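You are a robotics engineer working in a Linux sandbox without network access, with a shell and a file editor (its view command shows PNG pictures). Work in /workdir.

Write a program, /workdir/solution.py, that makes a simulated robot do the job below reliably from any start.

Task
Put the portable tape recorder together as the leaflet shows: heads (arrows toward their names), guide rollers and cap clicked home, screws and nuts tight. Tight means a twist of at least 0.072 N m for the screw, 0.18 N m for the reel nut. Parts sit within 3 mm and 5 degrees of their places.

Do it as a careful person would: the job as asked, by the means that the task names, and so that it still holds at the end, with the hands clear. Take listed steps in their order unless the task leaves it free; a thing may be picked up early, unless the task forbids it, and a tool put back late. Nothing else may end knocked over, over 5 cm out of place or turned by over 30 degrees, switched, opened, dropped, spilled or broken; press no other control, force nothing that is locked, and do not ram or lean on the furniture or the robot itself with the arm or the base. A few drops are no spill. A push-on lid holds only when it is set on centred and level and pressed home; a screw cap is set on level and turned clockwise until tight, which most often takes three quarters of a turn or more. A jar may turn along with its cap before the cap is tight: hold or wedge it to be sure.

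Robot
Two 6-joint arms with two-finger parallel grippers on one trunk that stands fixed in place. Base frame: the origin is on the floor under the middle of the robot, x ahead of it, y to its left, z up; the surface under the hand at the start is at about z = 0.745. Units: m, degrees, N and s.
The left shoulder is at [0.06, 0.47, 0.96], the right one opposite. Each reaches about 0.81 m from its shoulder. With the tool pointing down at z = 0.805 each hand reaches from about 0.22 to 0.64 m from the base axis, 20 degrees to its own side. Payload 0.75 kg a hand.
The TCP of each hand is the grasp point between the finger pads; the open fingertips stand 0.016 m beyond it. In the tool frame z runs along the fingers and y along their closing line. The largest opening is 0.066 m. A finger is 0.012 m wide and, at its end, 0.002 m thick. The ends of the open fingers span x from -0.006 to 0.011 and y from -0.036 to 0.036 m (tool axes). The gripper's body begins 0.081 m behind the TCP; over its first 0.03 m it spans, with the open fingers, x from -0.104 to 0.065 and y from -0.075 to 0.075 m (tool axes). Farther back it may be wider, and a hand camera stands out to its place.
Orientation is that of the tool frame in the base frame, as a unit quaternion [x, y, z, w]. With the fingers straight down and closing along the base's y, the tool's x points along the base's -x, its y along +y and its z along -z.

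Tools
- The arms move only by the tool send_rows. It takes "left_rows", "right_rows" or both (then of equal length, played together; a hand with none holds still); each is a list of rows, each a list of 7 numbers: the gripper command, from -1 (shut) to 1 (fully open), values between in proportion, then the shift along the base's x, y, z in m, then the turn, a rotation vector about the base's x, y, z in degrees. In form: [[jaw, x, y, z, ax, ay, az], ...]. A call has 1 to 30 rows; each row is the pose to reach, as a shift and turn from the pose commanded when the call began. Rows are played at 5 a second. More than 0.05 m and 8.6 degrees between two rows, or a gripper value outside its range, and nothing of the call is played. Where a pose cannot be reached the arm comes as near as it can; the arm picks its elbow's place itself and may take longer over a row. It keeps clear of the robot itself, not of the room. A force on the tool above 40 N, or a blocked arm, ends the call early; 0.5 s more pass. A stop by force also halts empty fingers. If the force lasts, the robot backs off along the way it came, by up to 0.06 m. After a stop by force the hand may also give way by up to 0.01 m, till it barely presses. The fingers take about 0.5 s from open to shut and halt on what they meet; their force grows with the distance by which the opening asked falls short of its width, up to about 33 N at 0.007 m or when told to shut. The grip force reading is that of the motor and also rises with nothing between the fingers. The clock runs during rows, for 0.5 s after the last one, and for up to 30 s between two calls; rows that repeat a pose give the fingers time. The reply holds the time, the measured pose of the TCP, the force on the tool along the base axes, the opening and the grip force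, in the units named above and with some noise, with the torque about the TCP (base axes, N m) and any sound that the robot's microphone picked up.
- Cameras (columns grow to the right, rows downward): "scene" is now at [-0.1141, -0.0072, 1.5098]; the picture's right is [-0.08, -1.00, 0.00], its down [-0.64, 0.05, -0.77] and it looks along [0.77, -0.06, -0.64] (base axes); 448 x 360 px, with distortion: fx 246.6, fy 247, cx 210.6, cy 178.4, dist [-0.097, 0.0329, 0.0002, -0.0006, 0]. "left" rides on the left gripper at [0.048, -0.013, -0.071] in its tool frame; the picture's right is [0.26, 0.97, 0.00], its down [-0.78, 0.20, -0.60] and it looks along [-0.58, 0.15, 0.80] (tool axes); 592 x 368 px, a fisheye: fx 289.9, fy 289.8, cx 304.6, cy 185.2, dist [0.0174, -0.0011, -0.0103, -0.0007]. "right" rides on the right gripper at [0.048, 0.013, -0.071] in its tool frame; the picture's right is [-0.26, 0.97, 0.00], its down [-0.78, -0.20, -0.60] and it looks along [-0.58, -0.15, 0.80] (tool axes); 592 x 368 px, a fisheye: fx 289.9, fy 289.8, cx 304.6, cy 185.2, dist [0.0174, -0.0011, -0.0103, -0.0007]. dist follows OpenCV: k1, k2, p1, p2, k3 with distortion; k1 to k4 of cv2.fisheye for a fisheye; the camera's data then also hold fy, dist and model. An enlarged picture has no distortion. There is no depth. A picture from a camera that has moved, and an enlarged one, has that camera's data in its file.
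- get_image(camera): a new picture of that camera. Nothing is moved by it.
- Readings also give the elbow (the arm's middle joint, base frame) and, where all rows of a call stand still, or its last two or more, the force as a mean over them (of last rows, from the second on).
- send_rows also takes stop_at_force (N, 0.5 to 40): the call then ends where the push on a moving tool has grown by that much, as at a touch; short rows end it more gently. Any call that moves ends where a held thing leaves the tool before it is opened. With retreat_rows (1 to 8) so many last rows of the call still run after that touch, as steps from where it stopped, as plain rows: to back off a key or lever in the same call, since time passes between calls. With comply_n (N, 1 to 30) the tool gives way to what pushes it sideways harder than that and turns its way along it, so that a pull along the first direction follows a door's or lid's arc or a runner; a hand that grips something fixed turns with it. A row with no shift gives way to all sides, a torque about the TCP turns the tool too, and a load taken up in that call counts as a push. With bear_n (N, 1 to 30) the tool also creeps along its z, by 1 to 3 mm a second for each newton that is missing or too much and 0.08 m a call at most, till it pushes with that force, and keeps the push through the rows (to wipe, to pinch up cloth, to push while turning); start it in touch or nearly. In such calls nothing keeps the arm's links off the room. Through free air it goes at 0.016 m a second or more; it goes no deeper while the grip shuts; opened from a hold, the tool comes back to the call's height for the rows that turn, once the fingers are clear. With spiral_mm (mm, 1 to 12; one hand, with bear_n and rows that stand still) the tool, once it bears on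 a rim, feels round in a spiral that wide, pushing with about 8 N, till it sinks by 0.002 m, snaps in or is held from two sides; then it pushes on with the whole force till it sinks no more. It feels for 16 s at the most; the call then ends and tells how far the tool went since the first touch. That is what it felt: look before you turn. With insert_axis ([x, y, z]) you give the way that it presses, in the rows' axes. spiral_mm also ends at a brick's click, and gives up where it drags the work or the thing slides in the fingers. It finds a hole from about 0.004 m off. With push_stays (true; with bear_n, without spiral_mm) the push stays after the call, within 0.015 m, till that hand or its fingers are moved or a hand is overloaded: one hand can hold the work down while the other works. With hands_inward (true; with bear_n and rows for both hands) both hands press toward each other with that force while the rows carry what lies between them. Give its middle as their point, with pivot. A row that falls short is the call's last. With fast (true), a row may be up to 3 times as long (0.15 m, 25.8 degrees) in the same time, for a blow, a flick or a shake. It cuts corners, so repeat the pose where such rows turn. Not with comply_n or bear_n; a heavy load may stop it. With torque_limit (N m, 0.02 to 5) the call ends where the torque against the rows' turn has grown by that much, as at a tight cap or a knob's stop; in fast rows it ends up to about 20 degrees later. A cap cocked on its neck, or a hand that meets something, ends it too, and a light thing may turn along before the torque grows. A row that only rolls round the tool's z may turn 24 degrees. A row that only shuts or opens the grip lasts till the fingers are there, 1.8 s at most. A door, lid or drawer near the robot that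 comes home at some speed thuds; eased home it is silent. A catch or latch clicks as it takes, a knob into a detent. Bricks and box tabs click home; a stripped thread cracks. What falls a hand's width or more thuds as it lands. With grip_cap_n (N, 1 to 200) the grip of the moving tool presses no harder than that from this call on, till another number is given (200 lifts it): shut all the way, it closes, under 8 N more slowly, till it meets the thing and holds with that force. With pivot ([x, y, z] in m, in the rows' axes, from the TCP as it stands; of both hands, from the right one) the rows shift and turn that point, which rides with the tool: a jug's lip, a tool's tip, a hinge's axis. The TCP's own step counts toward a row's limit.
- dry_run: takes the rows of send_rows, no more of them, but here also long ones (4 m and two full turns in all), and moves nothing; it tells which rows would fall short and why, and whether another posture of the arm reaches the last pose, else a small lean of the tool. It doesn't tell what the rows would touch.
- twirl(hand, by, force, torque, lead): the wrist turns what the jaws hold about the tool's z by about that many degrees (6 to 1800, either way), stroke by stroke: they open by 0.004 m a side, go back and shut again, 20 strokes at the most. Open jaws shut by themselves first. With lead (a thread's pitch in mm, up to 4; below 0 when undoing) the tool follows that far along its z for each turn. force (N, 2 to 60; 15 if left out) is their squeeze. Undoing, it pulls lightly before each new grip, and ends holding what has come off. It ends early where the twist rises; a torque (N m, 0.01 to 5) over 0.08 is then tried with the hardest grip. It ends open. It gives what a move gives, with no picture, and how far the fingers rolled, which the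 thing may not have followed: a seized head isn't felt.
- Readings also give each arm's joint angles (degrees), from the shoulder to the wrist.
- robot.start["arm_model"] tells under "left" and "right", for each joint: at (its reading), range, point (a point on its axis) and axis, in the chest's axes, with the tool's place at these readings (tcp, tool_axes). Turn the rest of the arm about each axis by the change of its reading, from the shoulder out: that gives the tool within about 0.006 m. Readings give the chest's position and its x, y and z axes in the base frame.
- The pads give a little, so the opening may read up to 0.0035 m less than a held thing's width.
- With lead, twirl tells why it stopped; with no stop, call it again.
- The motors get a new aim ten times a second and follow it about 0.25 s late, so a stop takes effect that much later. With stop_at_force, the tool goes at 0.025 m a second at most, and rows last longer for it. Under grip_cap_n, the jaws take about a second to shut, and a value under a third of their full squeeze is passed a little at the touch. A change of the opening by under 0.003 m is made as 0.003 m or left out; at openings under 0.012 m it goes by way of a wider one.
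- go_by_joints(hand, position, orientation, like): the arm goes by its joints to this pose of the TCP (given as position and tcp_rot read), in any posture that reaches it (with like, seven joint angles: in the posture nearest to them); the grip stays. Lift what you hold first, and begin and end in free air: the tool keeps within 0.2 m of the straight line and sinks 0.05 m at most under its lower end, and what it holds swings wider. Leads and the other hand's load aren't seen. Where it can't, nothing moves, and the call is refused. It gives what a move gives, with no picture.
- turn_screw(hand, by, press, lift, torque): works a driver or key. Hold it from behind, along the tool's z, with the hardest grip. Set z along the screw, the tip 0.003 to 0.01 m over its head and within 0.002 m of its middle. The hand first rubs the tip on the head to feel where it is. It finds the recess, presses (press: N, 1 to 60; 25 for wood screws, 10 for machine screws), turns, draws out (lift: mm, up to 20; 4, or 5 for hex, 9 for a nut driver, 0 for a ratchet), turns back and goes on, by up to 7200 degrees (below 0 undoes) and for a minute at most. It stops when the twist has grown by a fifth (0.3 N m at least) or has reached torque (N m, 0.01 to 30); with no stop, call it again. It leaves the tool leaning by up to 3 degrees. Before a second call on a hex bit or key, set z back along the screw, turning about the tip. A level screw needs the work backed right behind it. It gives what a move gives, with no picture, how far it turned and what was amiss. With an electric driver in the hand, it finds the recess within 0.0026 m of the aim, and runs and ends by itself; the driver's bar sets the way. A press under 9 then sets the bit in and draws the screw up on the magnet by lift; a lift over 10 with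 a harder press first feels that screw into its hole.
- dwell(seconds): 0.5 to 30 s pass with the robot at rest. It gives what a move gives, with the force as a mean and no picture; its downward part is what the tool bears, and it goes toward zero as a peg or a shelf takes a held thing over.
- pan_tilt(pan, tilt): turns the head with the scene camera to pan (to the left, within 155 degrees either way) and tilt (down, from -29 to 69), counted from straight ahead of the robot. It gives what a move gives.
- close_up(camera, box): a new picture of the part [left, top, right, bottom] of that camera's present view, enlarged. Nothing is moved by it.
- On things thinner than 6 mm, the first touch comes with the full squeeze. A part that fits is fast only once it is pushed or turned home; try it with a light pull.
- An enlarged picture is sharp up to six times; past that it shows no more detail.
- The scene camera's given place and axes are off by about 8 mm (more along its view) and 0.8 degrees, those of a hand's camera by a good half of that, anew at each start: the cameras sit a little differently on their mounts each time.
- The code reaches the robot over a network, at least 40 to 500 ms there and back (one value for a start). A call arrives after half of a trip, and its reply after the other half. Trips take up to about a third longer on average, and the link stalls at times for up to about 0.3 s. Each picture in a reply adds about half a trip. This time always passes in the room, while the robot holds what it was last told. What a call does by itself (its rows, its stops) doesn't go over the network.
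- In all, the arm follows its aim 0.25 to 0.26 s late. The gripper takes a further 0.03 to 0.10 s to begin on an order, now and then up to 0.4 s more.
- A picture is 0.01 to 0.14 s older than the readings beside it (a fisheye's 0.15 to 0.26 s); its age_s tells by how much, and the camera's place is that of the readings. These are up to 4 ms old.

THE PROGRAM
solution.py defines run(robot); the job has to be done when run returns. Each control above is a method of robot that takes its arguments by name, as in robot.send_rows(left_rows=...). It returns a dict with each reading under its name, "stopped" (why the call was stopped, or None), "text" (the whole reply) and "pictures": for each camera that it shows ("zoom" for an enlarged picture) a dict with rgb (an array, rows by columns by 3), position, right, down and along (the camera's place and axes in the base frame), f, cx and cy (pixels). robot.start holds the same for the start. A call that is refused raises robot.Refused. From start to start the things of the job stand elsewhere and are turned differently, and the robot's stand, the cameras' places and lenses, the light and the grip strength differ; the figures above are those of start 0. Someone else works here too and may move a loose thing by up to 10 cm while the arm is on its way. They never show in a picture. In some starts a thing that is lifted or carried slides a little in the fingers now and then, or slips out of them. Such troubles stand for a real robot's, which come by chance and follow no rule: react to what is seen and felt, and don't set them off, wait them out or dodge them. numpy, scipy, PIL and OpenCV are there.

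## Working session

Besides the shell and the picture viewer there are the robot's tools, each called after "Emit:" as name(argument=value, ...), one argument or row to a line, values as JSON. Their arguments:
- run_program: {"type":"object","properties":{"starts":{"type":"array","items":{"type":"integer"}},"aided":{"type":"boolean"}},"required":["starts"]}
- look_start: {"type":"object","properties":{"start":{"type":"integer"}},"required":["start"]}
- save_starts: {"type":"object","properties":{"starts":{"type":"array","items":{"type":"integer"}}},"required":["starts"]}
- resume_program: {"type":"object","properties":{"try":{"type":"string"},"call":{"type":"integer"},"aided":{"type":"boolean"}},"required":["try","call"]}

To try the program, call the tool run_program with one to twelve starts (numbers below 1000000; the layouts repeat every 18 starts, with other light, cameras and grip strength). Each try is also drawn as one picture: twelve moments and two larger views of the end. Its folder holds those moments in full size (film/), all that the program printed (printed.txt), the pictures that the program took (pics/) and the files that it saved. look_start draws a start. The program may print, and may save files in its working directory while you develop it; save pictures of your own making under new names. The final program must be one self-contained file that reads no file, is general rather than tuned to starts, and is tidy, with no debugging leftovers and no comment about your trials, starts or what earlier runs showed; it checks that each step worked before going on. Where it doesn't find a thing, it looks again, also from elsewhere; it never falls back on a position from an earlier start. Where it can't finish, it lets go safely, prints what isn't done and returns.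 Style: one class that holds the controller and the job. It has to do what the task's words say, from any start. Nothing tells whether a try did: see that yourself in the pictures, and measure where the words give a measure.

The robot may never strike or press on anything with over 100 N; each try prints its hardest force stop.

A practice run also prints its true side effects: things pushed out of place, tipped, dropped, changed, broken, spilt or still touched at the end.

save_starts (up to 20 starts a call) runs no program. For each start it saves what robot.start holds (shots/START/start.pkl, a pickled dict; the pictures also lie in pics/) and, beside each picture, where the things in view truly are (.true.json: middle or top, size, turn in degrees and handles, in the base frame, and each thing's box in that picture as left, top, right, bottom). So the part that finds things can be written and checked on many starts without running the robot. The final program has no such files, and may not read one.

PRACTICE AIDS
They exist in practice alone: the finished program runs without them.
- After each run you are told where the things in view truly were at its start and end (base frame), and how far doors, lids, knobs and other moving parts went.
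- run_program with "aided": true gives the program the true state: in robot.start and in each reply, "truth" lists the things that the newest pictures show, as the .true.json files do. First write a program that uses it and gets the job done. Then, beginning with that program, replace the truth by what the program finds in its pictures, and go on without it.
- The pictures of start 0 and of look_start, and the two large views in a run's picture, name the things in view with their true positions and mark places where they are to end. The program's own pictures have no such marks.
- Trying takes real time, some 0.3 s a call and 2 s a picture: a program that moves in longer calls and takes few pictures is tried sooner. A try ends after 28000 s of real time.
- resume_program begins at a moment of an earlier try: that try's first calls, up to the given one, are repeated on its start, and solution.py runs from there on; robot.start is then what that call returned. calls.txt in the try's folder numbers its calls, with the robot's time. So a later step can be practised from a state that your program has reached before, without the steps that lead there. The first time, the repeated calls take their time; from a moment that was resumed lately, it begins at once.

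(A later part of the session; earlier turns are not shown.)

```bash
cd /workdir; cat dev/src/e_robot.py
```

```text
# ---------------------------------------------------------------- the robot

LAG = np.radians([[-0.2, -1.6, -0.55, -0.12, -0.3, -0.12], [0.2, -0.5, -0.1, 0.12, -0.05, 0.12]])
LAG_RANGE = np.radians(1.3)
PLAY = np.radians([0.4, 1.0, 0.5, 0.3, 0.25, 0.25])
STIFFNESS = np.array([100, 255, 180, 60, 110, 15])
READ_SIGNS = {"left": (-1, 1, 1, -1, 1, -1), "right": (1, 1, 1, 1, 1, 1)}
FINGERTIPS, TOW_LAG = shift(z=15), 11 * MM
LEAN_BACK = {"left": frame(origin=(0.2, 0.68, 1)) @ leaning(55, 0), "right": frame(origin=(0.2, -0.68, 1)) @ leaning(-55, 0)}
OFFSETS, MOUNT = {"left": slice(0, 6), "right": slice(12, 18)}, {"left": slice(6, 12), "right": slice(18, 24)}
FLEX, PLACE = slice(24, 30), slice(30, 36)
FLEX_SPREAD = spread(0.7, 0.3)
TILE = np.array([90, 72])


class Mishap(Exception):
    """A step did not work out; the job looks again and tries anew."""


def loose_thing(name, pose, height):
    """A thing's pose is in the world while it lies about, in the tool's frame while held, and in the recorder's on its seat."""
    return SimpleNamespace(name=name, kind=THINGS[name], pose=pose, level=height, seat=None, latched=False, done=False)


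def doubt_about(part, pose, millimetres, degrees):
    """The covariance, in a part's frame, of steps about its middle along and around the base's axes."""
    return seen_from(inv(pose) @ frame(origin=carry(pose, part.middle)), spread(millimetres, degrees))


def line(start, end, millimetres, degrees=7.5):
    """Evenly spaced poses from one pose (left out) to another."""
    step = apart(start, end)
    count = int(max(np.linalg.norm(step[:3]) / MM / millimetres, np.degrees(np.linalg.norm(step[3:])) / degrees)) + 1
    return [nudged(start, step * (i + 1) / count) for i in range(count)]


def jacobian(hand, joints):
    """The tool's shift and turn, in the base's axes, for a turn of each joint."""
    tool, moved = tool_at(hand, joints), tool_at(hand, joints + 1e-5 * np.eye(6))
    return np.c_[moved[:, :3, 3] - tool[:3, 3], rotvec(moved[:, :3, :3] @ tool[:3, :3].T)].T / 1e-5


class Assembler:
    """The controller and the job."""

    def __init__(self, robot):
        self.robot, self.reply = robot, robot.start
        self.arms = {hand: SimpleNamespace(aim=self.joints(hand), lag=LAG.copy(), rising=np.ones(6, bool), jaw=1.0, parked=False,
                                           mount=inv(self.read_pose(hand)) @ camera_pose(robot.start["pictures"][hand]))
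                     for hand in HANDS}
        self.mats = dict.fromkeys(HANDS + ("scene",), np.array([4.8, -0.1, -0.15]))
        self.errors, self.doubt = np.zeros(36), np.zeros((36, 36))
        self.surveyed, self.seen, self.looked_from = None, None, np.eye(4)
        self.floor, self.bare = np.full(MAP_SIZE, TABLE, np.float32), np.zeros(MAP_SIZE, bool)
        self.things, self.refuted, self.barred = [], [], []
        self.held, self.offered, self.leg = None, None, None
        self.snapped, self.moored = False, False

    # ---- where the hands and the recorder are

    def read_pose(self, hand):
        return frame(Rotation.from_quat(self.reply[hand + "_tcp_rot"]).as_matrix(), self.reply[hand + "_position"])

    def joints(self, hand):
        """The motors' angles, made finer than their readings with the help of the tool's pose."""
        angles = np.radians(np.delete(self.reply[hand + "_joint angles"], 2)) * READ_SIGNS[hand]
        tool, pose = tool_at(hand, angles), self.read_pose(hand)
        miss = np.r_[pose[:3, 3] - tool[:3, 3], rotvec(pose[:3, :3] @ tool[:3, :3].T)]
        weights = np.array([5, 5, 5, 0.8, 0.8, 0.8])
        gain = jacobian(hand, angles) * weights[:, None]
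        return angles + np.linalg.solve(gain.T @ gain + np.eye(6), gain.T @ (miss * weights))

    def gap(self, hand):
        return self.reply[hand + "_width"] / MM

    def tool(self, hand, errors=None, joints=None):
        """Where the tool truly is, as far as the pictures have told."""
        errors = self.errors if errors is None else errors
        joints = self.joints(hand) if joints is None else joints
        return nudged(tool_at(hand, joints + errors[OFFSETS[hand]]), errors[FLEX])

    def mount(self, hand, errors=None):
        return nudged(self.arms[hand].mount, (self.errors if errors is None else errors)[MOUNT[hand]])

    def recorder(self, errors=None):
        return nudged(self.surveyed, (self.errors if errors is None else errors)[PLACE])

    def scenery(self, *without):
        """The shapes of the recorder and of the things that lie about or are fitted, in the world."""
        return placed(lumps(RECORDER.shape), self.recorder()) + [
            body for thing in self.things if not any(thing is other for other in without)
            for body in placed(lumps(thing.kind.shape), self.pose_of(thing))]

    def landmarks(self):
        """The round parts that are home, and the shape of the recorder with them in its own frame."""
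        things = [thing for thing in self.things if thing.done and thing.kind.period < 360]
        fitted = [each for thing in things for each in placed(thing.kind.shape, inv(self.recorder()) @ self.pose_of(thing))]
        return things, RECORDER.shape + [each for each in fitted if each.facing is None]

    def ledges(self):
        """The level faces of the recorder on which a loose part may lie, by their heights."""
        ledges = {TABLE + DECK: placed(DECK_TOP, self.recorder())}
        for thing in self.things:
            if thing.seat and thing.name == "head cover":
                ledges[TABLE + DECK + COVER] = placed(COVER_TOP, self.pose_of(thing))
        return ledges

    def thing_on(self, seat):
        return next((thing for thing in self.things if thing.seat is seat), None)

    def pose_of(self, thing):
        if thing.done:
            return self.recorder() @ thing.seat.pose @ turn("z", yaw_of(thing.pose))
        return self.recorder() @ thing.pose if thing.seat else thing.pose

    def reliefs(self, *without):
        return reliefs_of(self.floor, self.scenery(*without))

    # ---- moving

    def play(self, paths, **options):
        """Plays paths of poses as rows, for one hand or both; tells why the robot stopped early, if it did."""
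        rows = {}
        for hand, poses in paths.items():
            poses, base = np.array(poses), tool_at(hand, self.arms[hand].aim)
            turns = np.degrees(rotvec(poses[:, :3, :3] @ base[:3, :3].T))
            jaws = np.full(len(poses), self.arms[hand].jaw)
            rows[hand + "_rows"] = np.c_[jaws, poses[:, :3, 3] - base[:3, 3], turns].round(7).tolist()
        self.reply = reply = self.robot.send_rows(**rows, **options)
        self.snapped |= "snap" in reply["text"]
        for hand, poses in paths.items():
            arm = self.arms[hand]
            arm.aim, arm.parked = joints_for(hand, poses[-1]), False
            if reply["stopped"] or "out of reach" in reply["text"]:
                arm.aim = self.joints(hand) + arm.lag.mean(0)
                self.swing_to(hand, arm.aim)
        return reply["stopped"]

    def send(self, hand, aims, gap=None, **options):
        """Takes an arm through joint aims, after setting the fingers if asked."""
        arm = self.arms[hand]
        ends = tool_at(hand, np.array([arm.aim, *aims]))
        steps = [pose for start, end in zip(ends, ends[1:]) for pose in line(start, end, 48, 25 if options.get("fast") else 8.4)]
        if gap is not None:
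            steps, arm.jaw = [ends[0]] + steps, float(np.clip(gap / 33 - 1, -1, 1))
        for first in range(0, len(steps), 30):
            if stopped := self.play({hand: steps[first:first + 30]}, **options):
                return stopped
        return None

    def swing_to(self, hand, aim):
        """Gives an arm a new aim by its joints, whatever it was told before, if the robot finds a way there."""
        pose = tool_at(hand, aim)
        with suppress(self.robot.Refused):
            self.reply = self.robot.go_by_joints(
                hand=hand, position=pose[:3, 3].tolist(), orientation=Rotation.from_matrix(pose[:3, :3]).as_quat().tolist(),
                like=np.insert(np.degrees(aim) * READ_SIGNS[hand], 2, 0).tolist())
            self.arms[hand].aim = aim

    def follow(self, hand, tools, gap=None, pushes=0, **options):
        """Takes the tool through true poses, allowing for the joints' sag and friction, and pushing down (N) if asked."""
        arm, before, aims = self.arms[hand], self.joints(hand), []
        unflexed = np.array(tools) @ inv(nudged(np.eye(4), self.errors[FLEX]))
        wanted = joints_for(hand, unflexed, SAFE_REACH) - self.errors[OFFSETS[hand]]
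        for joints, push in zip(wanted, np.broadcast_to(pushes, len(wanted))):
            moves = (abs(joints - before) > np.radians(0.12)) & (push < 6)
            arm.rising, before = np.where(moves, joints > before, arm.rising), np.where(moves, joints, before)
            aims.append(joints + np.where(arm.rising, arm.lag[1], arm.lag[0]) - jacobian(hand, joints)[2] * push / STIFFNESS)
        return self.send(hand, aims, gap, **options)

    def glide(self, hand, tools, gap=None, fast=False):
        """Follows poses through free air."""
        stopped = self.follow(hand, tools, gap, fast=fast)
        if stopped:
            raise Mishap(stopped)
        self.learn_lag(hand)

    def touching(self, hand):
        return self.reply[hand + "_ft_force"][2] > 5.5

    def learn_lag(self, hand):
        """Notes how far the joints rest behind their aims. Only the shoulder's lag is learnt for each direction apart."""
        if not self.touching(hand):
            arm = self.arms[hand]
            change = arm.aim - self.joints(hand) - np.where(arm.rising, arm.lag[1], arm.lag[0])
            arm.lag += change
            arm.lag[int(not arm.rising[1]), 1] -= change[1]
            arm.lag = arm.lag.clip(LAG - LAG_RANGE, LAG + LAG_RANGE)

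    def tip(self, tool):
        """The point that has to be placed exactly: the fingertips, or the leading end of the held part."""
        return (tool @ (self.held.pose @ shift(z=self.held.kind.lead) if self.held else FINGERTIPS))[:3, 3]

    def nudge(self, hand, goal, sinking=False):
        """A small, slow step toward a pose. The large joints turn back only for a good reason, and the wrist makes up for them.
        While the tool is sinking, the shoulder only lowers the arm."""
        arm, tool = self.arms[hand], self.tool(hand)
        gain, tip = jacobian(hand, self.joints(hand)), self.tip(tool)
        gain[:3] += np.cross(gain[3:].T, tip - tool[:3, 3]).T
        miss = np.r_[self.tip(goal) - tip, rotvec(goal[:3, :3] @ tool[:3, :3].T)]
        weights, large, options = np.array([1000, 1000, 800, 50, 50, 30]), np.arange(6) < 3, []
        for flips in np.ndindex(2, 2, 2, 1, 1, 1):
            rising = arm.rising ^ np.bool_(flips)
            found = lsq_linear(np.vstack([gain * weights[:, None], 40 * np.eye(6)]), np.r_[miss * weights, np.zeros(6)],
                               (np.where(large & rising, 0, -1), np.where(large & ~rising, 0, 1)), "bvls")
            options.append((found.cost + 0.3 * sum(flips) + 100 * (sinking and not rising[1]), found.x))
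        step = 0.9 * min(options, key=lambda option: option[0])[1]
        back = (abs(step) > np.radians(0.03)) & ((step > 0) != arm.rising)
        arm.rising = arm.rising ^ back
        step += 0.7 * back * np.sign(step) * PLAY
        stopped = self.send(hand, [arm.aim + step])
        if stopped:
            raise Mishap(stopped)

    def tip_miss(self, hand, goal):
        return (self.tip(self.tool(hand)) - self.tip(goal)) / MM

    def creep(self, hand, goal, within, tries=6):
        """Nudges the tip to within so many millimetres of a pose, but no lower than what it meets."""
        for _ in range(tries):
            miss = self.tip_miss(hand, goal)
            blocked = max(miss[2], 0) * self.touching(hand)
            if np.hypot(*miss[:2]) < within and abs(miss[2] - blocked) < max(1.5 * within, 1.2):
                return True
            self.nudge(hand, shift(z=blocked) @ goal)
        return False

    def settle(self, hand, goal, within, pace=12, gap=None):
        """Brings the tool down to a pose, as exactly as asked if friction allows."""
        for _ in range(2):
            step = apart(self.tool(hand), goal)
            if np.linalg.norm(step[:3]) > 4.5 * MM or np.linalg.norm(step[3:]) > np.radians(1.5) or gap:
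                above = shift(z=1.5) @ goal
                detour = [shift(z=5) @ above] if self.tool(hand)[2, 3] < above[2, 3] + MM else []
                self.glide(hand, line(self.tool(hand), (detour + [above])[0], pace) + [above] * len(detour), gap)
            there, gap = self.creep(hand, goal, within), None
            self.learn_lag(hand)
            if there:
                break
        if np.linalg.norm(self.tip_miss(hand, goal)) > 12:
            raise Mishap("the hand is held up")

    def travel(self, hand, goal, gap=None, alone=True):
        """Up, across and down to a pose, clear of everything on the way."""
        if alone:
            self.park(HANDS[hand == "left"])
        here = self.tool(hand)
        first, last = joints_for(hand, here), joints_for(hand, goal)
        count = int(max(np.linalg.norm(goal[:3, 3] - here[:3, 3]) / 0.04, np.degrees(np.linalg.norm(last - first)) / 9)) + 2
        shares = np.linspace(0, 1, count + 1)
        shares = 0.5 * shares + 0.25 * (1 - np.cos(np.pi * shares))
        path = tool_at(hand, first + shares[:, None] * (last - first))
        path[:, :3, 3] = here[:3, 3] + shares[:, None] * (goal[:3, 3] - here[:3, 3])
        points = np.vstack(hand_points(50) + ((carry(self.held.pose, footprint(self.held.kind)),) if self.held else ()))
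        fine = np.array([[nudged(a, share * apart(a, b)) for share in np.linspace(0, 1, 6)] for a, b in zip(path, path[1:])])
        rise = (22 - headroom(self.reliefs(self.held)[2], fine.reshape(-1, 4, 4), points)).reshape(count, -1) * MM
        needed = np.where(rise > 0, fine[..., 2, 3] + rise, 0).max(1)
        rows_away = abs(np.arange(count + 1)[:, None] - np.arange(count) - 0.5)
        path[:, 2, 3] = np.maximum(path[:, 2, 3], (needed - 0.025 * np.maximum(rows_away - 2.5, 0)).max(1))
        self.glide(hand, line(here, path[0], 25) + list(path[1:]) + line(path[-1], goal, 20), gap)

    def park(self, hand):
        """Takes an arm out of the other's way and out of the head camera's view."""
        arm, goal = self.arms[hand], joints_for(hand, LEAN_BACK[hand])
        if not arm.parked:
            here = self.tool(hand)
            if here[2, 3] < 0.98:
                self.follow(hand, line(here, frame(origin=(0, 0, 1 - here[2, 3])) @ here, 40))
            self.swing_to(hand, goal)
            if abs(self.joints(hand) - goal).max() > 0.15:
                self.send(hand, np.linspace(arm.aim, goal, 21)[1:])
                self.swing_to(hand, goal)
            arm.lag, arm.parked = LAG.copy(), True

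    def lift(self, hand, by):
< truncated lines 278-377 >
... sights < 2:
            raise Mishap(f"the {hand} camera does not make out the recorder")

    # ---- surveying the table

    def overview(self):
        """One sharp picture of the table from the head, with the arms out of its way."""
        for hand in HANDS:
            self.park(hand)
        picture = self.robot.get_image(camera="scene")["pictures"]["scene"]
        whole = make_view(picture, camera_pose(picture))
        spots = pixels(whole, level(oblong(190, 850, -560, 600), TABLE / MM)).clip(0, whole.size)
        columns, rows = (np.linspace(low, high - tile, int(np.ceil((high - low - 4) / (tile - 4)))).astype(int).tolist()
                         for low, high, tile in zip(spots.min(0), spots.max(0), TILE))
        picture = stitch([self.robot.close_up(camera="scene", box=[x, y, *(TILE + (x, y)).tolist()])["pictures"]["zoom"]
                          for y in rows for x in columns])
        view = make_view(picture, camera_pose(picture))
        self.paint(view, "scene")
        view.table = table_mask(view)
        blank(view, ~view.table)
        return view

    def spot_recorder(self, view):
        """The recorder's pose as the head's camera has it."""
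        shape = self.landmarks()[1]
        if self.seen is not None:
            found = fit(view, shape, self.seen, spread((6, 6, 0.3), (0.05, 0.05, 2)), 6)
            if found.score > 0.6:
                return found.pose
        found = find_recorder(view)
        if not found or found.score < 0.45:
            raise Mishap("the recorder is not to be seen")
        return found.pose

    def learn_robot(self, view, seen):
        """Starts the estimate of all errors afresh from a first sight of the recorder."""
        self.errors, self.doubt = np.zeros(36), np.zeros((36, 36))
        self.surveyed = frame(righted(seen)[:3, :3], ground(view, pixels(view, seen[:3, 3]), TABLE + DECK))
        self.doubt[PLACE, PLACE] = spread((14, 14, 1), (0.1, 0.1, 1.5))
        for hand in HANDS:
            self.doubt[OFFSETS[hand], OFFSETS[hand]] = np.diag(np.radians([0.5, 0.5, 0.5, 1.5, 1.5, 3.5]) ** 2)
            self.doubt[MOUNT[hand], MOUNT[hand]] = spread((3.5, 3.5, 6), 0.6)
        for hand in HANDS:
            self.calibrate(hand)

    def survey(self):
        """Finds the recorder and all loose things anew. The first time, it has the arms calibrated on the recorder."""
        self.things = [thing for thing in self.things if thing.seat]
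        view = self.overview()
        seen, first = self.spot_recorder(view), self.seen is None
        if first:
            self.learn_robot(view, seen)
        else:
            moved = apart(self.seen, seen) * (1, 1, 0, 0, 0, 1)
            if np.linalg.norm(moved[:2]) > 1.5 * MM or abs(moved[5]) > np.radians(0.5):
                self.surveyed = nudged(self.recorder(), moved) @ inv(self.recorder()) @ self.surveyed
                self.doubt[PLACE, PLACE] += spread((4, 4, 0), (0, 0, 1))
        self.seen, view.pose = seen, self.recorder() @ inv(seen) @ view.pose
        self.list_things(view, first)

    def things_on(self, view, camera, names, height):
        """Finds things on the table or on a ledge: their names, their fits and that height."""
        margin = 3 if camera == "scene" else 7
        self.paint(view, camera, height, names)
        blank(view, ~self.ledge_mask(view, height, margin) if height > TABLE else silhouette(view, view.screens + self.scenery(), margin))
        return [(name, each, height) for name, each in find_things(view, names, height, self.refuted)]

    def list_things(self, view, first):
        """Lists the parts that are still to be fitted. Those that do not show clearly on the table may lie on the deck,
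        but from this far a screw there cannot be told from a pin's shadow."""
        wanted = [seat.name for seat in SEATS if not self.thing_on(seat)]
        blank(view, silhouette(view, self.scenery(), 3))
        found = [(name, each, TABLE) for name, each in find_things(view, wanted + list(CLUTTER), TABLE, self.refuted)]
        self.floor, self.bare = floor_of(view, view.table)
        unsure = Counter(wanted) - Counter(name for name, each, _ in found if each.merit > 1.15) - Counter(screw=2)
        if unsure and not first:
            found += self.things_on(view, "scene", list(unsure.elements()), TABLE + DECK)
        wanted += CLUTTER
        for name, each, height in sorted(found, key=lambda option: -option[1].merit):
            if name in wanted:
                wanted.remove(name)
                self.things.append(loose_thing(name, each.pose, height))

    def search(self, seat):
        """Looks for a seat's part with the hands' cameras, where the head's may not see it: on the recorder, then around it."""
        x, y, _ = self.recorder()[:3, 3]
        above = carry(self.recorder(), level([seat.pose[:2, 3] / MM, (-70, -10), (70, -10)], 0))
        beside = [(x + ahead, y + side * aside, TABLE) for side in (1, -1) for ahead, aside in ((0, 0.24), (0.16, 0.12))]
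        for spot in np.array([*above, *beside[:2], *((0.29, aside, TABLE) for aside in (0.35, 0.17, 0, -0.17, -0.35)), *beside[2:]]):
            hand, on_recorder = HANDS[int(spot[1] < 0)], spot[2] > TABLE
            with suppress(Mishap):
                self.hover(hand, spot, backs=(120, 160) if on_recorder else (180, 220))
                view = self.look(hand, (130, 0, 480, 350))
                if on_recorder:
                    self.sight_recorder(view, 0.55)
                for height in [TABLE, *self.ledges()] if on_recorder else [TABLE]:
                    for name, found, _ in self.things_on(self.restated(view), hand, [seat.name] * (1 + 2 * (height > TABLE)), height):
                        if found.merit > 1.1 if height == TABLE else found.merit > 1 and found.score > 0.45:
                            self.things.append(loose_thing(name, found.pose, height))
                            return
        raise Mishap(f"the {seat.name} is nowhere to be seen")

    # ---- taking and placing

    def sight_resting(self, view, thing):
        """Finds a loose thing in a hand's view, near where it was last seen; False if it does not show there."""
        part, before, others = thing.kind, thing.pose, self.scenery(thing)
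        self.paint(view, view.hand, thing.level, [thing.name])
        blank(view, silhouette(view, view.screens) | silhouette(view, others) & ~silhouette(view, placed(part.shape, before), 25))
        view.screens += others
        if part.radius > 0.05:
            found = fit(view, part.shape, before, doubt_about(part, before, (5, 5, 1.5), (0.5, 0.5, 4)), 6)
            found.colour = match(view, part, [found.pose], 0)[0][0]
        else:
            rests = part.rests + part.perches
            where = np.r_[carry(before, part.middle)[:2], thing.level], 0.02, ((2, 2, 1.5), (0.5, 0.5, 6)), 0, before
            found = find(view, part, rests, *where)
            if found.score < 0.55:
                found = max([found] + [find(view, part, [rest], *where) for rest in rests],
                            key=lambda each: each.colour + 0.8 * each.score)
        in_place = np.linalg.norm(carry(found.pose, part.middle) - carry(before, part.middle)) < 8 * MM
        shows = found.colour + found.score > (0.85 if in_place else 1)
        if thing.level > TABLE:
            buried = heights_at(self.reliefs(thing)[0], carry(found.pose, footprint(part))) > thing.level + 5 * MM
            shows = shows and found.score > 0.42 and buried.mean() < 0.25
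        if shows:
            thing.pose = nearest_copy(part, found.pose, before)
        return shows

    def visit(self, thing, spot, backs=(80, 110, 150)):
        """A hand's view from above a spot on the table, in which a loose thing is found anew; else its place is doubted."""
        hand = HANDS[int(spot[1] < 0)]
        self.refuted.append((thing.name, thing.pose[:3, 3]))
        self.hover(hand, spot, backs=backs)
        view = self.look(hand, (110, 0, 500, 368))
        if not self.sight_resting(view, thing):
            raise Mishap(f"the {thing.name} is not where it was")
        self.refuted.pop()
        return view

    def sight_cover(self, thing):
        """Looks at the cover from beside it, to tell its open side from its closed one."""
        evidence = 0
        for spot in sorted(carry(thing.pose, [(0, side * 0.09, 0) for side in (-1, 1)]), key=lambda spot: spot[0]):
            if abs(evidence) < 0.1:
                evidence += closed_side(self.visit(thing, spot, (130, 170)), thing.pose)
        thing.pose = thing.pose @ turn("z", 180 * (evidence < 0))

    def take(self, thing, leg):
        """Grips a resting thing as planned, after two looks from ever nearer; False if it lies otherwise than thought."""
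        hand, part = leg.hand, thing.kind
        thing.pose, leg.name, self.leg = leg.start, thing.name, leg

        def grasp(back=0, up=0):
            return shift(z=up + leg.rise) @ tools_for(thing.pose @ leg.hold, leg.lean, part.room, part.bite) @ shift(z=-back)

        self.travel(hand, grasp(40, 20), min(part.width + 30, 66))
        if not self.sight_resting(self.look(hand), thing):
            self.visit(thing, carry(thing.pose, part.middle))
            return False
        if np.degrees(np.linalg.norm(apart(leg.start, thing.pose)[3:])) > 25:
            return False
        self.settle(hand, grasp(10, 12), 1.5, gap=min(part.width + 9, 66))
        view = self.look(hand, (185, 40, 425, 280))
        view.screens += self.scenery(thing)
        found = fit_either(view, part.shape, thing.pose, doubt_about(part, thing.pose, (1, 1, 0.8), (0.5, 0.5, 1.5)),
                           doubt_about(part, thing.pose, 4, (1, 1, 3)), 0)
        if found.score < 0.3:
            return False
        thing.pose = nearest_copy(part, found.pose, thing.pose)
        self.settle(hand, grasp(4, 8), 0.6)
        self.settle(hand, grasp(), 0.6, 4)
        self.grip(hand, 0)
        leg.start, thing.pose, self.held = thing.pose, inv(self.tool(hand)) @ thing.pose, thing
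        thing.pose[1, 3] -= (thing.pose @ leg.hold)[1, 3]
        self.check_grip(hand, thing)
        self.lift(hand, 15)
        return True

    def holds(self, hand, thing):
        return abs(self.gap(hand) - thing.kind.width + 1.5) < 3.5 + 0.04 * thing.kind.width

    def check_grip(self, hand, thing):
        if not self.holds(hand, thing):
            raise Mishap(f"the {thing.name} is not between the fingers")

    def sight_held(self, view, loose):
        """Measures how the held thing sits between the fingers; False if it does not show there."""
        thing, tool = self.held, self.tool(view.hand)
        self.check_grip(view.hand, thing)
        doubts = (spread((1.5, 0.4, 1.5), (2, 4, 2)) if loose else spread((0.6, 0.3, 0.6), (1, 1.5, 1)),
                  spread((3.5, 0.4, 3.5), (2, 12, 2)))
        found = fit_either(self.restated(view, thing), thing.kind.shape, tool @ thing.pose,
                           *(seen_from(inv(thing.pose) @ shift(z=12), doubt) for doubt in doubts))
        if found.score > 0.35:
            thing.pose = inv(tool) @ found.pose
        return found.score > 0.35

    def release(self, hand):
        """Opens a little, then draws the hand straight up."""
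        thing, tool = self.held, self.tool(hand)
        self.grip(hand, min(thing.kind.width + 9, 66))
        thing.pose, self.held = tool @ thing.pose, None
        self.lift(hand, 25)

    def put_down(self, hand, pose):
        thing = self.held
        self.travel(hand, shift(z=20) @ pose @ inv(thing.pose))
        self.sight_held(self.look(hand), True)
        goal = pose @ inv(thing.pose)
        self.settle(hand, shift(z=6) @ goal, 2)
        self.follow(hand, line(self.tool(hand), shift(z=-1.5) @ goal, 3))
        self.release(hand)
        thing.pose, thing.level = pose, TABLE + DECK * (pose[2, 3] > TABLE + DECK / 2)

    def set_aside(self, thing, taken=()):
        """Moves a loose part to an open spot, off the shapes given, if need be by its ends; False if it cannot."""
        part, later = thing.kind, reliefs_of(self.floor, self.scenery(thing) + list(taken))
        for grasped in [part] * 2 + ([endways(part, thing.pose)] * 2 if abs(thing.pose[2, 2]) < 0.5 else []):
            spots = np.concatenate(parking_poses(grasped, later[0], self.bare, thing.pose[2, 2] < 0.9) or [np.zeros((0, 4, 4))])
            if len(spots):
                leg = first_leg(grasped, thing.pose, spots, grasp_costs(grasped, spots, later), self.reliefs(thing))
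                thing.kind = grasped
                if np.isfinite(leg.cost) and self.take(thing, leg):
                    self.put_down(leg.hand, leg.end)
                    thing.kind, self.leg = part, None
                    return True
                thing.kind = part
        return False

    def make_room(self, thing):
        """Frees a part that cannot be gripped where it lies, by setting it or one of its neighbours aside."""
        def between(other):
            return np.linalg.norm(other.pose[:3, 3] - thing.pose[:3, 3]) - other.kind.radius * (other is not thing)

        loose = sorted((other for other in self.things if other.name in KINDS and not other.seat), key=between)
        if not any(self.set_aside(other, placed(thing.kind.shape, thing.pose)) for other in loose
                   if between(other) < thing.kind.radius + 25 * MM):
            raise Mishap(f"there is no way to bring the {thing.name} to its place")

    def fetch(self, seat):
        """Takes a part for a seat in a grasp that suits it, handing it over or turning it on the table if need be."""
        if not any(thing.name == seat.name and not thing.seat for thing in self.things):
            self.search(seat)
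        if seat.name == "head cover":
            self.sight_cover(next(thing for thing in self.things if thing.name == seat.name))
        barred = [leg for leg in self.barred if leg.name == seat.name]
        for attempt in range(8):
            options = []
            for thing in self.things:
                if thing.name == seat.name and not thing.seat:
                    reliefs = self.reliefs(thing)
                    goals, costs = seat_costs(seat, self.recorder(), reliefs)
                    options.append((first_leg(thing.kind, thing.pose, self.recorder() @ goals, costs, reliefs, self.bare, barred), thing))
            leg, thing = min(options, key=lambda option: option[0].cost)
            if not np.isfinite(leg.cost):
                if attempt % 2:
                    self.make_room(thing)
                else:
                    self.visit(thing, carry(thing.pose, thing.kind.middle))
            elif not self.take(thing, leg):
                barred.append(leg)
            elif leg.last:
                return leg.hand, inv(self.recorder()) @ leg.end
            else:
                self.put_down(leg.hand, leg.end)
        raise Mishap(f"the {seat.name} could not be brought into a fit grasp")
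```

```bash
cd /workdir; sed -n 275,380p dev/src/e_robot.py; cat dev/harness.py; cat dev/full.py dev/x_screws3.py
```

```text
            arm.lag, arm.parked = LAG.copy(), True

    def lift(self, hand, by):
        self.glide(hand, line(self.tool(hand), shift(z=by) @ self.tool(hand), 7))

    def grip(self, hand, gap):
        self.send(hand, [], gap)

    # ---- looking with a hand's camera

    def look(self, hand, box=(140, 0, 470, 330)):
        """A view from a resting hand. What the arm's flex was elsewhere is forgotten as it moves on."""
        self.send(hand, [self.arms[hand].aim])
        picture = self.robot.close_up(camera=hand, box=list(box))["pictures"]["zoom"]
        step, self.looked_from = apart(self.looked_from, self.tool(hand)), self.tool(hand)
        kept = np.exp(-np.linalg.norm(step[:3]) / 0.12 - np.linalg.norm(step[3:]) / 0.7)
        self.errors[FLEX] *= kept
        self.doubt[FLEX] *= kept
        self.doubt[:, FLEX] *= kept
        self.doubt[FLEX, FLEX] += (1 - kept ** 2) * FLEX_SPREAD
        self.doubt[PLACE, PLACE] += spread((0.1, 0.1, 0), (0, 0, 0.02))
        view = make_view(picture, np.eye(4))
        view.hand = hand
        return self.restated(view)

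    def paint(self, view, camera, height=TABLE, names=()):
        """Sorts a view's colours, taking the table or a ledge for the ground of the things named."""
        mat = mat_tint(view)
        if mat is not None:
            self.mats[camera] = mat
        add_paints(view, self.mats[camera], self.ledge_mask(view, height) if height > TABLE else None, "screw" in names)

    def ledge_mask(self, view, height, margin=0):
        """The pixels in which a ledge is not hidden by the fingers or by what is fixed to the recorder."""
        fixed = view.screens + self.scenery(*(thing for thing in self.things if not thing.seat))
        higher = [body for body in fixed if body.points[:, 2].max() > height + 3 * MM]
        return silhouette(view, self.ledges().get(height, [])) & ~silhouette(view, higher, margin)

    def restated(self, view, *without):
        """The view with the camera's pose as now believed, and with all that can hide things from it but those given."""
        tool = self.tool(view.hand)
        view.pose = tool @ self.mount(view.hand)
        view.screens = placed(fingers_shape(self.gap(view.hand), 75, 1), tool)
        for thing in self.things:
            if not any(thing is other for other in without):
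                if thing is self.held:
                    view.screens += placed(lumps(thing.kind.shape), tool @ thing.pose)
                elif thing.seat:
                    view.screens += placed(lumps(thing.kind.shape), self.pose_of(thing))
        return view

    def observe(self, view, shape, predict, least):
        """Corrects the errors' estimate by where a shape, predicted from them in the camera's frame, shows in a view.
        Where it shows poorly, the estimate may be worse than thought."""
        guess, best = predict(self.errors), None
        gain = np.array([apart(guess, predict(self.errors + step)) for step in 1e-5 * np.eye(36)]).T / 1e-5
        for doubt in (self.doubt, 2 * self.doubt):
            covariance = gain @ doubt @ gain.T + spread(0.15, 0.08)
            wide = best or np.trace(covariance[3:, 3:]) > np.radians(0.75) ** 2
            found = fit(view, shape, view.pose @ guess, covariance, 8 if wide else 0)
            if not best or found.score > best[0].score + 0.1:
                best = found, doubt, covariance
            if best[0].score > 0.68:
                break
        found, doubt, covariance = best
        if found.score < least:
            return False
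        spreads = doubt @ gain.T
        self.errors = self.errors + spreads @ np.linalg.solve(covariance, apart(view.pose @ guess, found.pose))
        self.doubt = doubt - spreads @ np.linalg.solve(np.eye(6) + found.information @ covariance, found.information) @ spreads.T
        return True

    def sight_recorder(self, view, least=0.4):
        hand, joints, (things, shape) = view.hand, self.joints(view.hand), self.landmarks()
        return self.observe(self.restated(view, *things), shape, lambda errors: inv(
            self.tool(hand, errors, joints) @ self.mount(hand, errors)) @ self.recorder(errors), least)

    def sight_fingers(self, view):
        """The black fingers show best in a picture whose bright parts are flattened."""
        dark = make_view(dict(rgb=np.minimum(view.rgb, np.uint8(np.percentile(view.rgb, 60) * 0.6)), f=view.f,
                              cx=view.centre[0], cy=view.centre[1]), view.pose)
        return self.observe(dark, fingers_shape(self.gap(view.hand)), lambda errors: inv(self.mount(view.hand, errors)), 0.8)

    def hover(self, hand, point, side=0, lean=-30, backs=(110, 150, 190)):
        """Holds the open hand so that its camera looks at a point."""
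        outward = np.degrees(np.arctan2(*(point - SHOULDER[hand])[1::-1]))
        options = np.array([frame(origin=point) @ leaning(outward + side + 180 * (lean < 0) + veer, np.sign(lean) * tilt)
                            @ turn("y", -20) @ shift(z=-back) @ turn("y", 20)
                            for veer in (0, -15, 15) for tilt in abs(lean) + np.array([0, 10, 20, 30]) for back in backs])
        costs = tool_costs(hand, options, self.reliefs(), 66) + 0.015 * np.arange(len(options))
        if not np.isfinite(costs.min()):
            raise Mishap("a place to look from is out of reach")
        self.travel(hand, options[costs.argmin()], 66)

    def calibrate(self, hand):
        """Learns the camera's mount from the fingers, and the joints' offsets from the recorder seen in several postures."""
        middle, sights = self.recorder()[:3, 3] + (-0.04, 0.05 if hand == "left" else -0.05, 0), 0
        for side, lean in ((0, -30), (35, 25), (-35, -40)):
            self.hover(hand, middle, side, lean)
            view = self.look(hand, (120, 0, 488, 368))
            self.sight_fingers(view)
            sights += self.sight_recorder(view, 0.55)
        if sights < 2:
            raise Mishap(f"the {hand} camera does not make out the recorder")

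    # ---- surveying the table
"""dev only: logging wrappers round the program"""
import os,traceback,builtins,resource
from dbg import *
START=int(os.getcwd().split('start')[-1]) if 'start' in os.getcwd() else -1
F=open('log.txt','w') if START>=0 else sys.stdout
CALLS=[];N=[0];A=[None];FITS=[];VIEW=[None];LIMIT=dict(time=9e9,mishaps=99);MIS=[];TRUTH=[[]]
class Enough(Exception): pass
def say(*a):
    t=A[0].reply.get('time_s',0) if A[0] else 0
    print('%6.0f'%t,*[round(float(x),2) if isinstance(x,(float,np.floating)) else x.round(1) if isinstance(x,np.ndarray) and abs(x).max()>1 else x for x in a],file=F,flush=True)
def mmdeg(s): return (np.array(s)*[1e3,1e3,1e3,57.3,57.3,57.3]).round(1)
def save(im,tag):
    N[0]+=1;n=f'v{N[0]:03d}_{tag}.jpg'.replace(' ','_');cv2.imwrite(n,im[...,::-1],[1,85]);return n
def wrap(name,before=None,after=None,cls=None):
    cls=cls or main.Assembler;f=getattr(cls,name)
    def g(*a,**k):
        c=before(*a,**k) if before else None
        r=f(*a,**k)
        if after: after(c,r,*a,**k)
        return r
    setattr(cls,name,g)
def flush():
    v=VIEW[0]
    if v is not None: save(v.im,getattr(v,'hand','head'));VIEW[0]=None
def keep(v,s,**k):
    pickle.dump(dict(jpg=cv2.imencode('.jpg',v.rgb[...,::-1],[1,98,cv2.IMWRITE_JPEG_SAMPLING_FACTOR,cv2.IMWRITE_JPEG_SAMPLING_FACTOR_444])[1],f=v.f,cx=v.centre[0],cy=v.centre[1],pose=v.pose,mats=s.mats,truth=TRUTH[0],things=[(t.name,t.pose,t.seat and SEATS_ID[id(t.seat)]+1,t is s.held,t.done) for t in s.things],**k),open('v%03d.pkl'%(N[0]+1),'wb'))
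SEATS_ID={id(x):i for i,x in enumerate(SEATS)}
def _look(c,v,s,*a,**k):
    flush();v.im=(np.sqrt(v.rgb/255)*255).astype(np.uint8);VIEW[0]=v;say('look',v.hand,'-> v%03d'%(N[0]+1));del FITS[:]
    keep(v,s,tool=s.tool(v.hand),gap=s.gap(v.hand),rec=s.recorder())
def _over(c,v,s):
    flush();v.im=(np.sqrt(v.rgb/255)*255).astype(np.uint8);say('overview',v.size,'-> v%03d'%(N[0]+1));keep(v,s,err=None if s.seen is None else s.recorder()@inv(s.seen));N[0]+=1;v.n=N[0]
def _spot(c,r,s,v): say('  spot',FITS[-1][0].score,r[:3,3]*1e3,yaw_of(r));draw(v,RECORDER.shape,r,v.im)
def _list(c,r,s,v,first):
    for t in s.things:
        draw(v,t.kind.shape,s.pose_of(t),v.im,(0,255,0) if t.seat else (255,0,0));cv2.putText(v.im,t.name[:6],tuple(np.int32(pixels(v,s.pose_of(t)[:3,3])+(15,-15)).tolist()),0,.6,(255,255,0),2)
    cv2.imwrite('v%03d_head.jpg'%v.n,v.im[...,::-1]);cv2.imwrite('v%03d_floor.png'%v.n,np.uint8(np.dstack([(s.reliefs()[0]-TABLE).clip(0,.08)*3000,(s.floor>TABLE+MM)*128,s.bare*90]))[::-2,::-2])
    say('SURVEY',len(s.things),'rec',s.recorder()[:3,3]*1e3,yaw_of(s.recorder()),'err',np.degrees(s.errors[0:6]),np.degrees(s.errors[12:18]),mmdeg(s.errors[30:]),'cpu',time.process_time(),'MB',resource.getrusage(0).ru_maxrss//1000)
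def _things(c,r,v,wanted,height,*a): say('  things',height,' '.join(f'{n[:2]+n[-3:]}:{f.merit:.2f}' for n,f in r))
_fit=main.fit
def fit_(view,shape,guess,cov,keep=4):
    t=time.process_time();r=_fit(view,shape,guess,cov,keep);FITS.append((r,mmdeg(apart(guess,r.pose)),time.process_time()-t));return r
main.fit=fit_
def _n(*a,**k): return len(FITS)
def _obs(c,r,s,view,shape,predict,least):
    f,d,t=max(FITS[c:],key=lambda f:f[0].score);say('  rec' if len(shape)>5 else '  fingers',r,' '.join('%.2f'%f[0].score for f in FITS[c:]),f.points,d)
    draw(view,shape,view.pose@predict(s.errors),VIEW[0].im,(255,0,0) if r else (255,0,255),9)
_sr=main.Assembler.sight_resting
def sight_resting(s,view,thing):
    c,n=thing.pose.copy(),len(FITS)
    try: r=_sr(s,view,thing);return r
    except Mishap: r='NO';raise
    finally:
        fs=[f[0] for f in FITS[n:] if hasattr(f[0],'colour')];f=min(fs,key=lambda f:np.linalg.norm(f.pose[:3,3]-thing.pose[:3,3])) if r!='NO' else max(fs,key=lambda f:f.colour+.8*f.score)
        say('  rest',thing.name,r,f.colour,f.score,'moved',(carry(f.pose,thing.kind.middle)-carry(c,thing.kind.middle))*1e3,'at',carry(f.pose,thing.kind.middle)*1e3,'tilt',tilt_of(f.pose));draw(view,thing.kind.shape,f.pose,view.im,(0,255,0),9)
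def _held0(s,view,*a): return s.held.pose.copy(),len(FITS)
def _held(c,r,s,view,*a):
    h=s.held;g=h.kind.holds[0][:3,3];c,n=c
    say('  held',' '.join('%.2f'%f[0].score for f in FITS[n:]),'grip at',carry(h.pose,g)*1e3,'slid',(carry(h.pose,g)-carry(c,g))*1e3,np.degrees(rotvec(h.pose[:3,:3]@c[:3,:3].T)).round(1),'gap',s.gap(view.hand));draw(view,h.kind.shape,s.tool(view.hand)@h.pose,view.im,(0,255,0),9)
def _send0(s,hand,*a,**k):
    if s.reply['time_s']>LIMIT['time']: raise Enough
    return s.arms[hand].aim.copy(),s.joints(hand)
def _send(c,r,s,hand,aims,*a,**k):
    CALLS.append(dict(hand=hand,aim0=c[0],q0=c[1],aim=aims[-1] if len(aims) else c[0],n=len(aims),q=s.joints(hand),lead=s.arms[hand].rising.copy(),F=s.reply[hand+'_ft_force'],M=s.reply[hand+'_moment'],t=s.reply['time_s'],w=s.gap(hand),stopped=r,caller=[sys._getframe(i).f_code.co_name for i in range(2,7)]))
    if r: say('  !!',r[:130],CALLS[-1]['caller'])
def _settle0(s,*a,**k): return len(CALLS)
def _settle(c,r,s,hand,goal,within,*a,**k): say('  settle',len(CALLS)-c,'calls, miss',s.tip_miss(hand,goal).round(1),'of',within,'Fz',s.reply[hand+'_ft_force'][2])
def _take0(s,thing,leg): say('TAKE',thing.name,leg.hand,'lean',leg.lean,'cost',leg.cost,'rise',leg.rise,'last',leg.last,'end',leg.end[:3,3]*1e3,round(yaw_of(leg.end)),round(tilt_of(leg.end)),'tilts',round(180-tilt_of(leg.start@leg.hold@leaning(0,leg.lean))),round(180-tilt_of(leg.end@leg.hold@leaning(0,leg.lean))),'cpu',time.process_time())
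def _grip0(s,hand,gap):
    if gap==0 and VIEW[0] is not None and len(FITS)==1 and not hasattr(FITS[0][0],'colour') and s.leg: say('  second',FITS[0][0].score,FITS[0][1]);draw(VIEW[0],THINGS[s.leg.name].shape,FITS[0][0].pose,VIEW[0].im,(0,255,0),9)
def _grip(c,r,s,hand,gap,**k): say('  grip',gap,'->',s.gap(hand),s.reply[hand+'_gripper_force'])
CUR=[None]
def off(s,hand):
    P=inv(s.recorder())@s.tool(hand)@(s.held.pose if s.held else FINGERTIPS);return (P[:3,3]-CUR[0].pose[:3,3])*1e3,round(float(tilt_of(P)),1)
def _follow(c,r,s,hand,tools,gap=None,pushes=0,**k):
    who=sys._getframe(2).f_code.co_name
    if who in('slide','press','press_in','swing','set_home'): say('   ',who,len(tools),'push',round(float(np.max(pushes))),*off(s,hand),'F',np.round(s.reply[hand+'_ft_force']))
    if who=='tighten':
        t=s.tool(hand);tw=(s.reply[hand+'_moment']+np.cross(t[:3,3]-(s.recorder()@CUR[0].pose)[:3,3],s.reply[hand+'_ft_force']))[2];say('    wind %.3f %.3f'%(tw,np.dot(s.reply[hand+'_moment'],-t[:3,2])),'lag',np.degrees(s.arms[hand].aim-s.joints(hand)).round(2),'gap',s.gap(hand),'h',s.height_of(s.thing_on(CUR[0])),'F',np.round(s.reply[hand+'_ft_force']),'TQ %.3f'%k['torque_limit'] if r and 'torque' in r else '')
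def _creep0(s,hand,goal,*a): return len(CALLS),s.tip_miss(hand,goal).round(1)
def _creep(c,r,s,hand,goal,*a):
    if sys._getframe(2).f_code.co_name!='settle': say('    creep',r,len(CALLS)-c[0],*c[1],'|',*off(s,hand),'F',np.round(s.reply[hand+'_ft_force']))
def _nudge(c,r,s,hand,goal,**k):
    if sys._getframe(2).f_code.co_name=='ease': say('    ease',*off(s,hand),'miss',s.tip_miss(hand,goal).round(1),'F',np.round(s.reply[hand+'_ft_force']))
def _ease(c,r,s,hand,seat,goal): say('  EASE',r,s.height_above(hand,goal),'rest',seat.rest,'clear',seat.clear)
def _measure(c,r,s,view,t):
    f=min(FITS[c:],key=lambda f:np.linalg.norm(f[0].pose-s.pose_of(t)))[0] if r else max(FITS[c:],key=lambda f:f[0].score)[0];rec=[x for x in TRUTH[0] if 'tape' in x['name']]
    near=[x for x in TRUTH[0] if x['name']==t.name and np.linalg.norm(np.array(x['centre'])-(s.recorder()@t.seat.pose)[:3,3])<.05]
    say('  MEASURE',t.name,r,f.score,((t.pose-t.seat.pose)[:3,3]*1e3).round(1),'yaw',yaw_of(t.pose),'tilt',tilt_of(t.pose),'truth',[(round((x['centre'][2]-TABLE-DECK-t.seat.pose[2,3]-t.kind.middle[2])*1e3,1),float(wrapped(x['yaw']-rec[0]['yaw'])) if rec else None,x.get('tilt')) for x in near])
    draw(view,t.kind.shape,f.pose,view.im,(0,255,0) if r else (255,0,255),9)
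def _adv0(s,seat): CUR[0]=seat;say('=====',seat.name,SEATS_ID[id(seat)],'finish' if s.thing_on(seat) else 'insert');dump(s)
def _stroke(c,r,s,t,pose,pen): say('STROKE',r.hand,r.by,'cost',r.cost,'tilt',180-tilt_of(pose@r.grasp))
def tell(*a):
    say('MISHAP' if sys.exc_info()[0] else 'PRINT',*a);builtins.print(*a)
    if sys.exc_info()[0]:
        say('   in',[f.name for f in traceback.extract_tb(sys.exc_info()[2]) if f.name!='g'] if sys.exc_info()[0] is Mishap else traceback.format_exc());MIS.append(a[0].split(':')[0])
        if MIS.count(MIS[-1])>=LIMIT['mishaps']: raise Enough
def _side(c,r,view,pose): say('  SIDE',r,'was',round(yaw_of(pose)),'truth',[x['yaw'] for x in TRUTH[0] if x['name']=='head cover'])
def _play0(s,paths,**k): return {h:s.tool(h) for h in paths}
def _play(c,r,s,paths,**k):
    if len(paths)>1: say('TOW',r,*[x for h in paths for x in(h,((s.tool(h)-c[h])[:3,3]*1e3).round(1),'of',((paths[h][-1]-paths[h][0])[:3,3]*1e3).round(),np.round(s.reply[h+'_ft_force']),s.gap(h))])
def _berth(c,r,s): say('BERTH',*((None,) if r is None else (r[:3,3]*1e3,yaw_of(r))))
def install():
    wrap('nudge',None,_nudge);wrap('ease',None,_ease);wrap('play',_play0,_play);wrap('berth',None,_berth)
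    wrap('closed_side',None,_side,main)
    main.Assembler.sight_resting=sight_resting;main.print=tell;wrap('find_things',None,_things,main)
    for n,b,a in (('look',None,_look),('overview',None,_over),('spot_recorder',None,_spot),('list_things',None,_list),('observe',_n,_obs),('sight_held',_held0,_held),('send',_send0,_send),('settle',_settle0,_settle),('take',_take0,None),('grip',_grip0,_grip),('follow',None,_follow),('creep',_creep0,_creep),('measure',_n,_measure),('advance',_adv0,None),('plan_stroke',None,_stroke)): wrap(n,b,a)
class Counting:
    def __init__(s,robot): s.r=robot;s.n=0;s.start=robot.start;s.Refused=getattr(robot,'Refused',KeyError)
    def __getattr__(s,name):
        f=getattr(s.r,name)
        def g(**k):
            try: r=f(**k)
            except s.Refused as e: say('  REFUSED',name,str(e)[:200]);raise
            s.n+=1
            if r.get('truth') and r.get('pictures'): TRUTH[0]=r['truth']
            if name in('send_rows','go_by_joints'):
                extra=[l[:170] for l in r.get('text','').split('\n') if l and not l.startswith(('time_s','left_','right_','chest','head pan','left joints allow','right joints allow','stopped in','stops so far','truth'))]
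                if extra: say('  ##',s.n,extra)
            return r
        return g
def dump(s):
    d={k:v for k,v in s.__dict__.items() if k not in('robot','floor','bare','reply','things','held','offered')};d['bare']=cv2.imencode('.png',np.uint8(s.bare))[1];d['floor']=cv2.imencode('.png',np.uint8(((s.floor-TABLE)*1e3).round().clip(0,255)))[1]
    d['things']=[dict(t.__dict__,kind=None,seat=t.seat and SEATS_ID[id(t.seat)]+1) for t in s.things]
    pickle.dump(d,open('state%04d.pkl'%s.robot.n,'wb'));say('state at call',s.robot.n)
def restore(s,path):
    d=pickle.load(open(path,'rb'));s.__dict__.update(d);s.bare=cv2.imdecode(d['bare'],0)>0;s.floor=np.float32(cv2.imdecode(d['floor'],0)*MM+TABLE);s.held=s.offered=None
    if hasattr(s,'robot'): s.robot.n=int(path[-8:-4])
    s.things=[SimpleNamespace(**dict(t,kind=THINGS[t['name']],seat=t['seat'] and SEATS[t['seat']-1])) for t in d['things']]
def guarded(job):
    def run(robot):
        install();robot=Counting(robot);s=A[0]=main.Assembler(robot)
        try: job(s)
        except Enough: say('ENOUGH')
        except Exception: say('CRASH',traceback.format_exc())
        flush();pickle.dump(CALLS,open('calls.pkl','wb'));say('END',sum(t.done for t in s.things),'done; mishaps',len(MIS),'cpu',time.process_time(),'MB',resource.getrusage(0).ru_maxrss//1000)
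    return run
def only(indices): main.LEAFLET=[x for x in ([s for s in step if SEATS_ID[id(s)] in indices] for step in LEAFLET) if x]
from harness import *
def job(s):
    LIMIT.update(time=3300,mishaps=5);s.run()
run=guarded(job)
from harness import *
def stop(s,t): raise Enough
def job(s):
    main.Assembler.tighten=stop
    LIMIT.update(time=420,mishaps=4);only([3,4,5]);s.run()
run=guarded(job)
```

```bash
cd /workdir; cat dev/t_easej.py; grep -n "EASE" runs/034*/log.txt | head -40; grep -n "SEATS\|seat(" dev/src/b_shapes.py | head; sed -n '/^def seat/,$p' dev/src/b_shapes.py | head -60
```

```text
from dbg import *
C=pickle.load(open('/workdir/runs/%s/calls.pkl'%sys.argv[1],'rb'))
for c in C:
    if float(sys.argv[2])<=c['t']<=float(sys.argv[3]) and 'nudge' in c['caller']:
        f=lambda v:' '.join('%5.2f'%x for x in np.degrees(v[:5]))
        print('%3.0f'%c['t'],'e' if 'ease' in c['caller'] else 'c','da',f(c['aim']-c['aim0']),'| dq',f(c['q']-c['q0']),'| w',f(c['aim']-c['q']),'|',''.join('+' if x else '-' for x in c['lead'][:5]),round(c['F'][2]))
runs/034_start216/log.txt:82:   213   EASE True 1.43 rest 0 clear 31
runs/034_start216/log.txt:140:   303   EASE True 5.59 rest 5 clear 17.5
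runs/034_start217/log.txt:77:   223   EASE True 1.21 rest 0 clear 31
runs/034_start217/log.txt:118:   291   EASE True 5.35 rest 5 clear 17.5
runs/034_start218/log.txt:99:   209   EASE False 4.95 rest 0 clear 31
runs/034_start218/log.txt:152:   269   EASE True 2.84 rest 0 clear 31
runs/034_start218/log.txt:210:   375   EASE True 7.05 rest 5 clear 17.5
runs/034_start219/log.txt:123:   300   EASE True 1.3 rest 0 clear 31
runs/034_start219/log.txt:188:   387   EASE True 6.74 rest 5 clear 17.5
runs/034_start221/log.txt:76:   210   EASE True 1.57 rest 0 clear 31
runs/034_start221/log.txt:122:   273   EASE True 5.89 rest 5 clear 17.5
runs/034_start221/log.txt:176:   409   EASE True 5.96 rest 5 clear 17.5
runs/034_start222/log.txt:95:   250   EASE True 0.95 rest 0 clear 31
runs/034_start222/log.txt:145:   342   EASE True 6.49 rest 5 clear 17.5
runs/034_start223/log.txt:99:   238   EASE False 5.72 rest 0 clear 31
runs/034_start223/log.txt:149:   294   EASE True 3.23 rest 0 clear 31
runs/034_start223/log.txt:200:   376   EASE True 5.88 rest 5 clear 17.5
runs/034_start225/log.txt:89:   202   EASE True 1.35 rest 0 clear 31
runs/034_start225/log.txt:142:   268   EASE True 5.88 rest 5 clear 17.5
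runs/034_start225/log.txt:186:   337   EASE True 6.21 rest 5 clear 17.5
runs/034_start227/log.txt:108:   312   EASE True 2.87 rest 0 clear 31
runs/034_start227/log.txt:152:   369   EASE True 6.2 rest 5 clear 17.5
runs/034_start230/log.txt:99:   243   EASE False 8.05 rest 0 clear 31
runs/034_start230/log.txt:150:   304   EASE True 3.42 rest 0 clear 31
runs/034_start231/log.txt:84:   215   EASE True 0.88 rest 0 clear 31
runs/034_start231/log.txt:129:   275   EASE True 5.71 rest 5 clear 17.5
runs/034_start231/log.txt:184:   380   EASE True 5.15 rest 5 clear 17.5
runs/034_start233/log.txt:99:   259   EASE False 6.82 rest 0 clear 31
runs/034_start233/log.txt:150:   334   EASE True 2.78 rest 0 clear 31
263:def seat(name, x, y, z, mouth, rest=0, task="set", pitch=0, through=None):
271:    [seat(name, x, -60, 8, 8, 6.5, "click") for name, x in (("erase head", -52), ("record head", -18), ("playback head", 16))],
272:    [seat("head cover", -18, -60, 0, 31)],
273:    [seat("screw", x, -60, 19, 36.5, 5, "screw", 0.8, "head cover") for x in (-82, 46)],
274:    [seat("capstan sleeve", 85, -57, 0, 22), seat("pinch roller", 85, -81, 0, 24), seat("roller cap", 85, -81, 16, 24, 4, "click")],
275:    [seat("guide roller", x, -50, 0, 17.3, 5, "click") for x in (-126, 126)],
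276:    [seat("reel table", x, 42, 0, 36.5) for x in (-72, 72)],
277:    [seat("empty reel", x, 42, 14, 36.5) for x in (-72, 72)],
278:    [seat("reel nut", x, 42, 25, 36.5, 5.5, "screw", 1) for x in (-72, 72)],
280:SEATS = [each for step in LEAFLET for each in step]
def seat(name, x, y, z, mouth, rest=0, task="set", pitch=0, through=None):
    """A part's place in the recorder's frame, the height at which it meets its pin or hole, and how far above its
    place it stops until it is pressed or screwed home."""
    return SimpleNamespace(name=name, pose=shift(x, y, z), clear=mouth - z - KINDS[name].lead, rest=rest, task=task, pitch=pitch,
                           through=through)


LEAFLET = [
    [seat(name, x, -60, 8, 8, 6.5, "click") for name, x in (("erase head", -52), ("record head", -18), ("playback head", 16))],
    [seat("head cover", -18, -60, 0, 31)],
    [seat("screw", x, -60, 19, 36.5, 5, "screw", 0.8, "head cover") for x in (-82, 46)],
    [seat("capstan sleeve", 85, -57, 0, 22), seat("pinch roller", 85, -81, 0, 24), seat("roller cap", 85, -81, 16, 24, 4, "click")],
    [seat("guide roller", x, -50, 0, 17.3, 5, "click") for x in (-126, 126)],
    [seat("reel table", x, 42, 0, 36.5) for x in (-72, 72)],
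    [seat("empty reel", x, 42, 14, 36.5) for x in (-72, 72)],
    [seat("reel nut", x, 42, 25, 36.5, 5.5, "screw", 1) for x in (-72, 72)],
]
SEATS = [each for step in LEAFLET for each in step]

# How far (mm) above its place the fingers stop following a part down its thread, and the twist (N m) that shows it tight.
THREADS = {"screw": (1.8, 0.075), "reel nut": (0, 0.2)}
```

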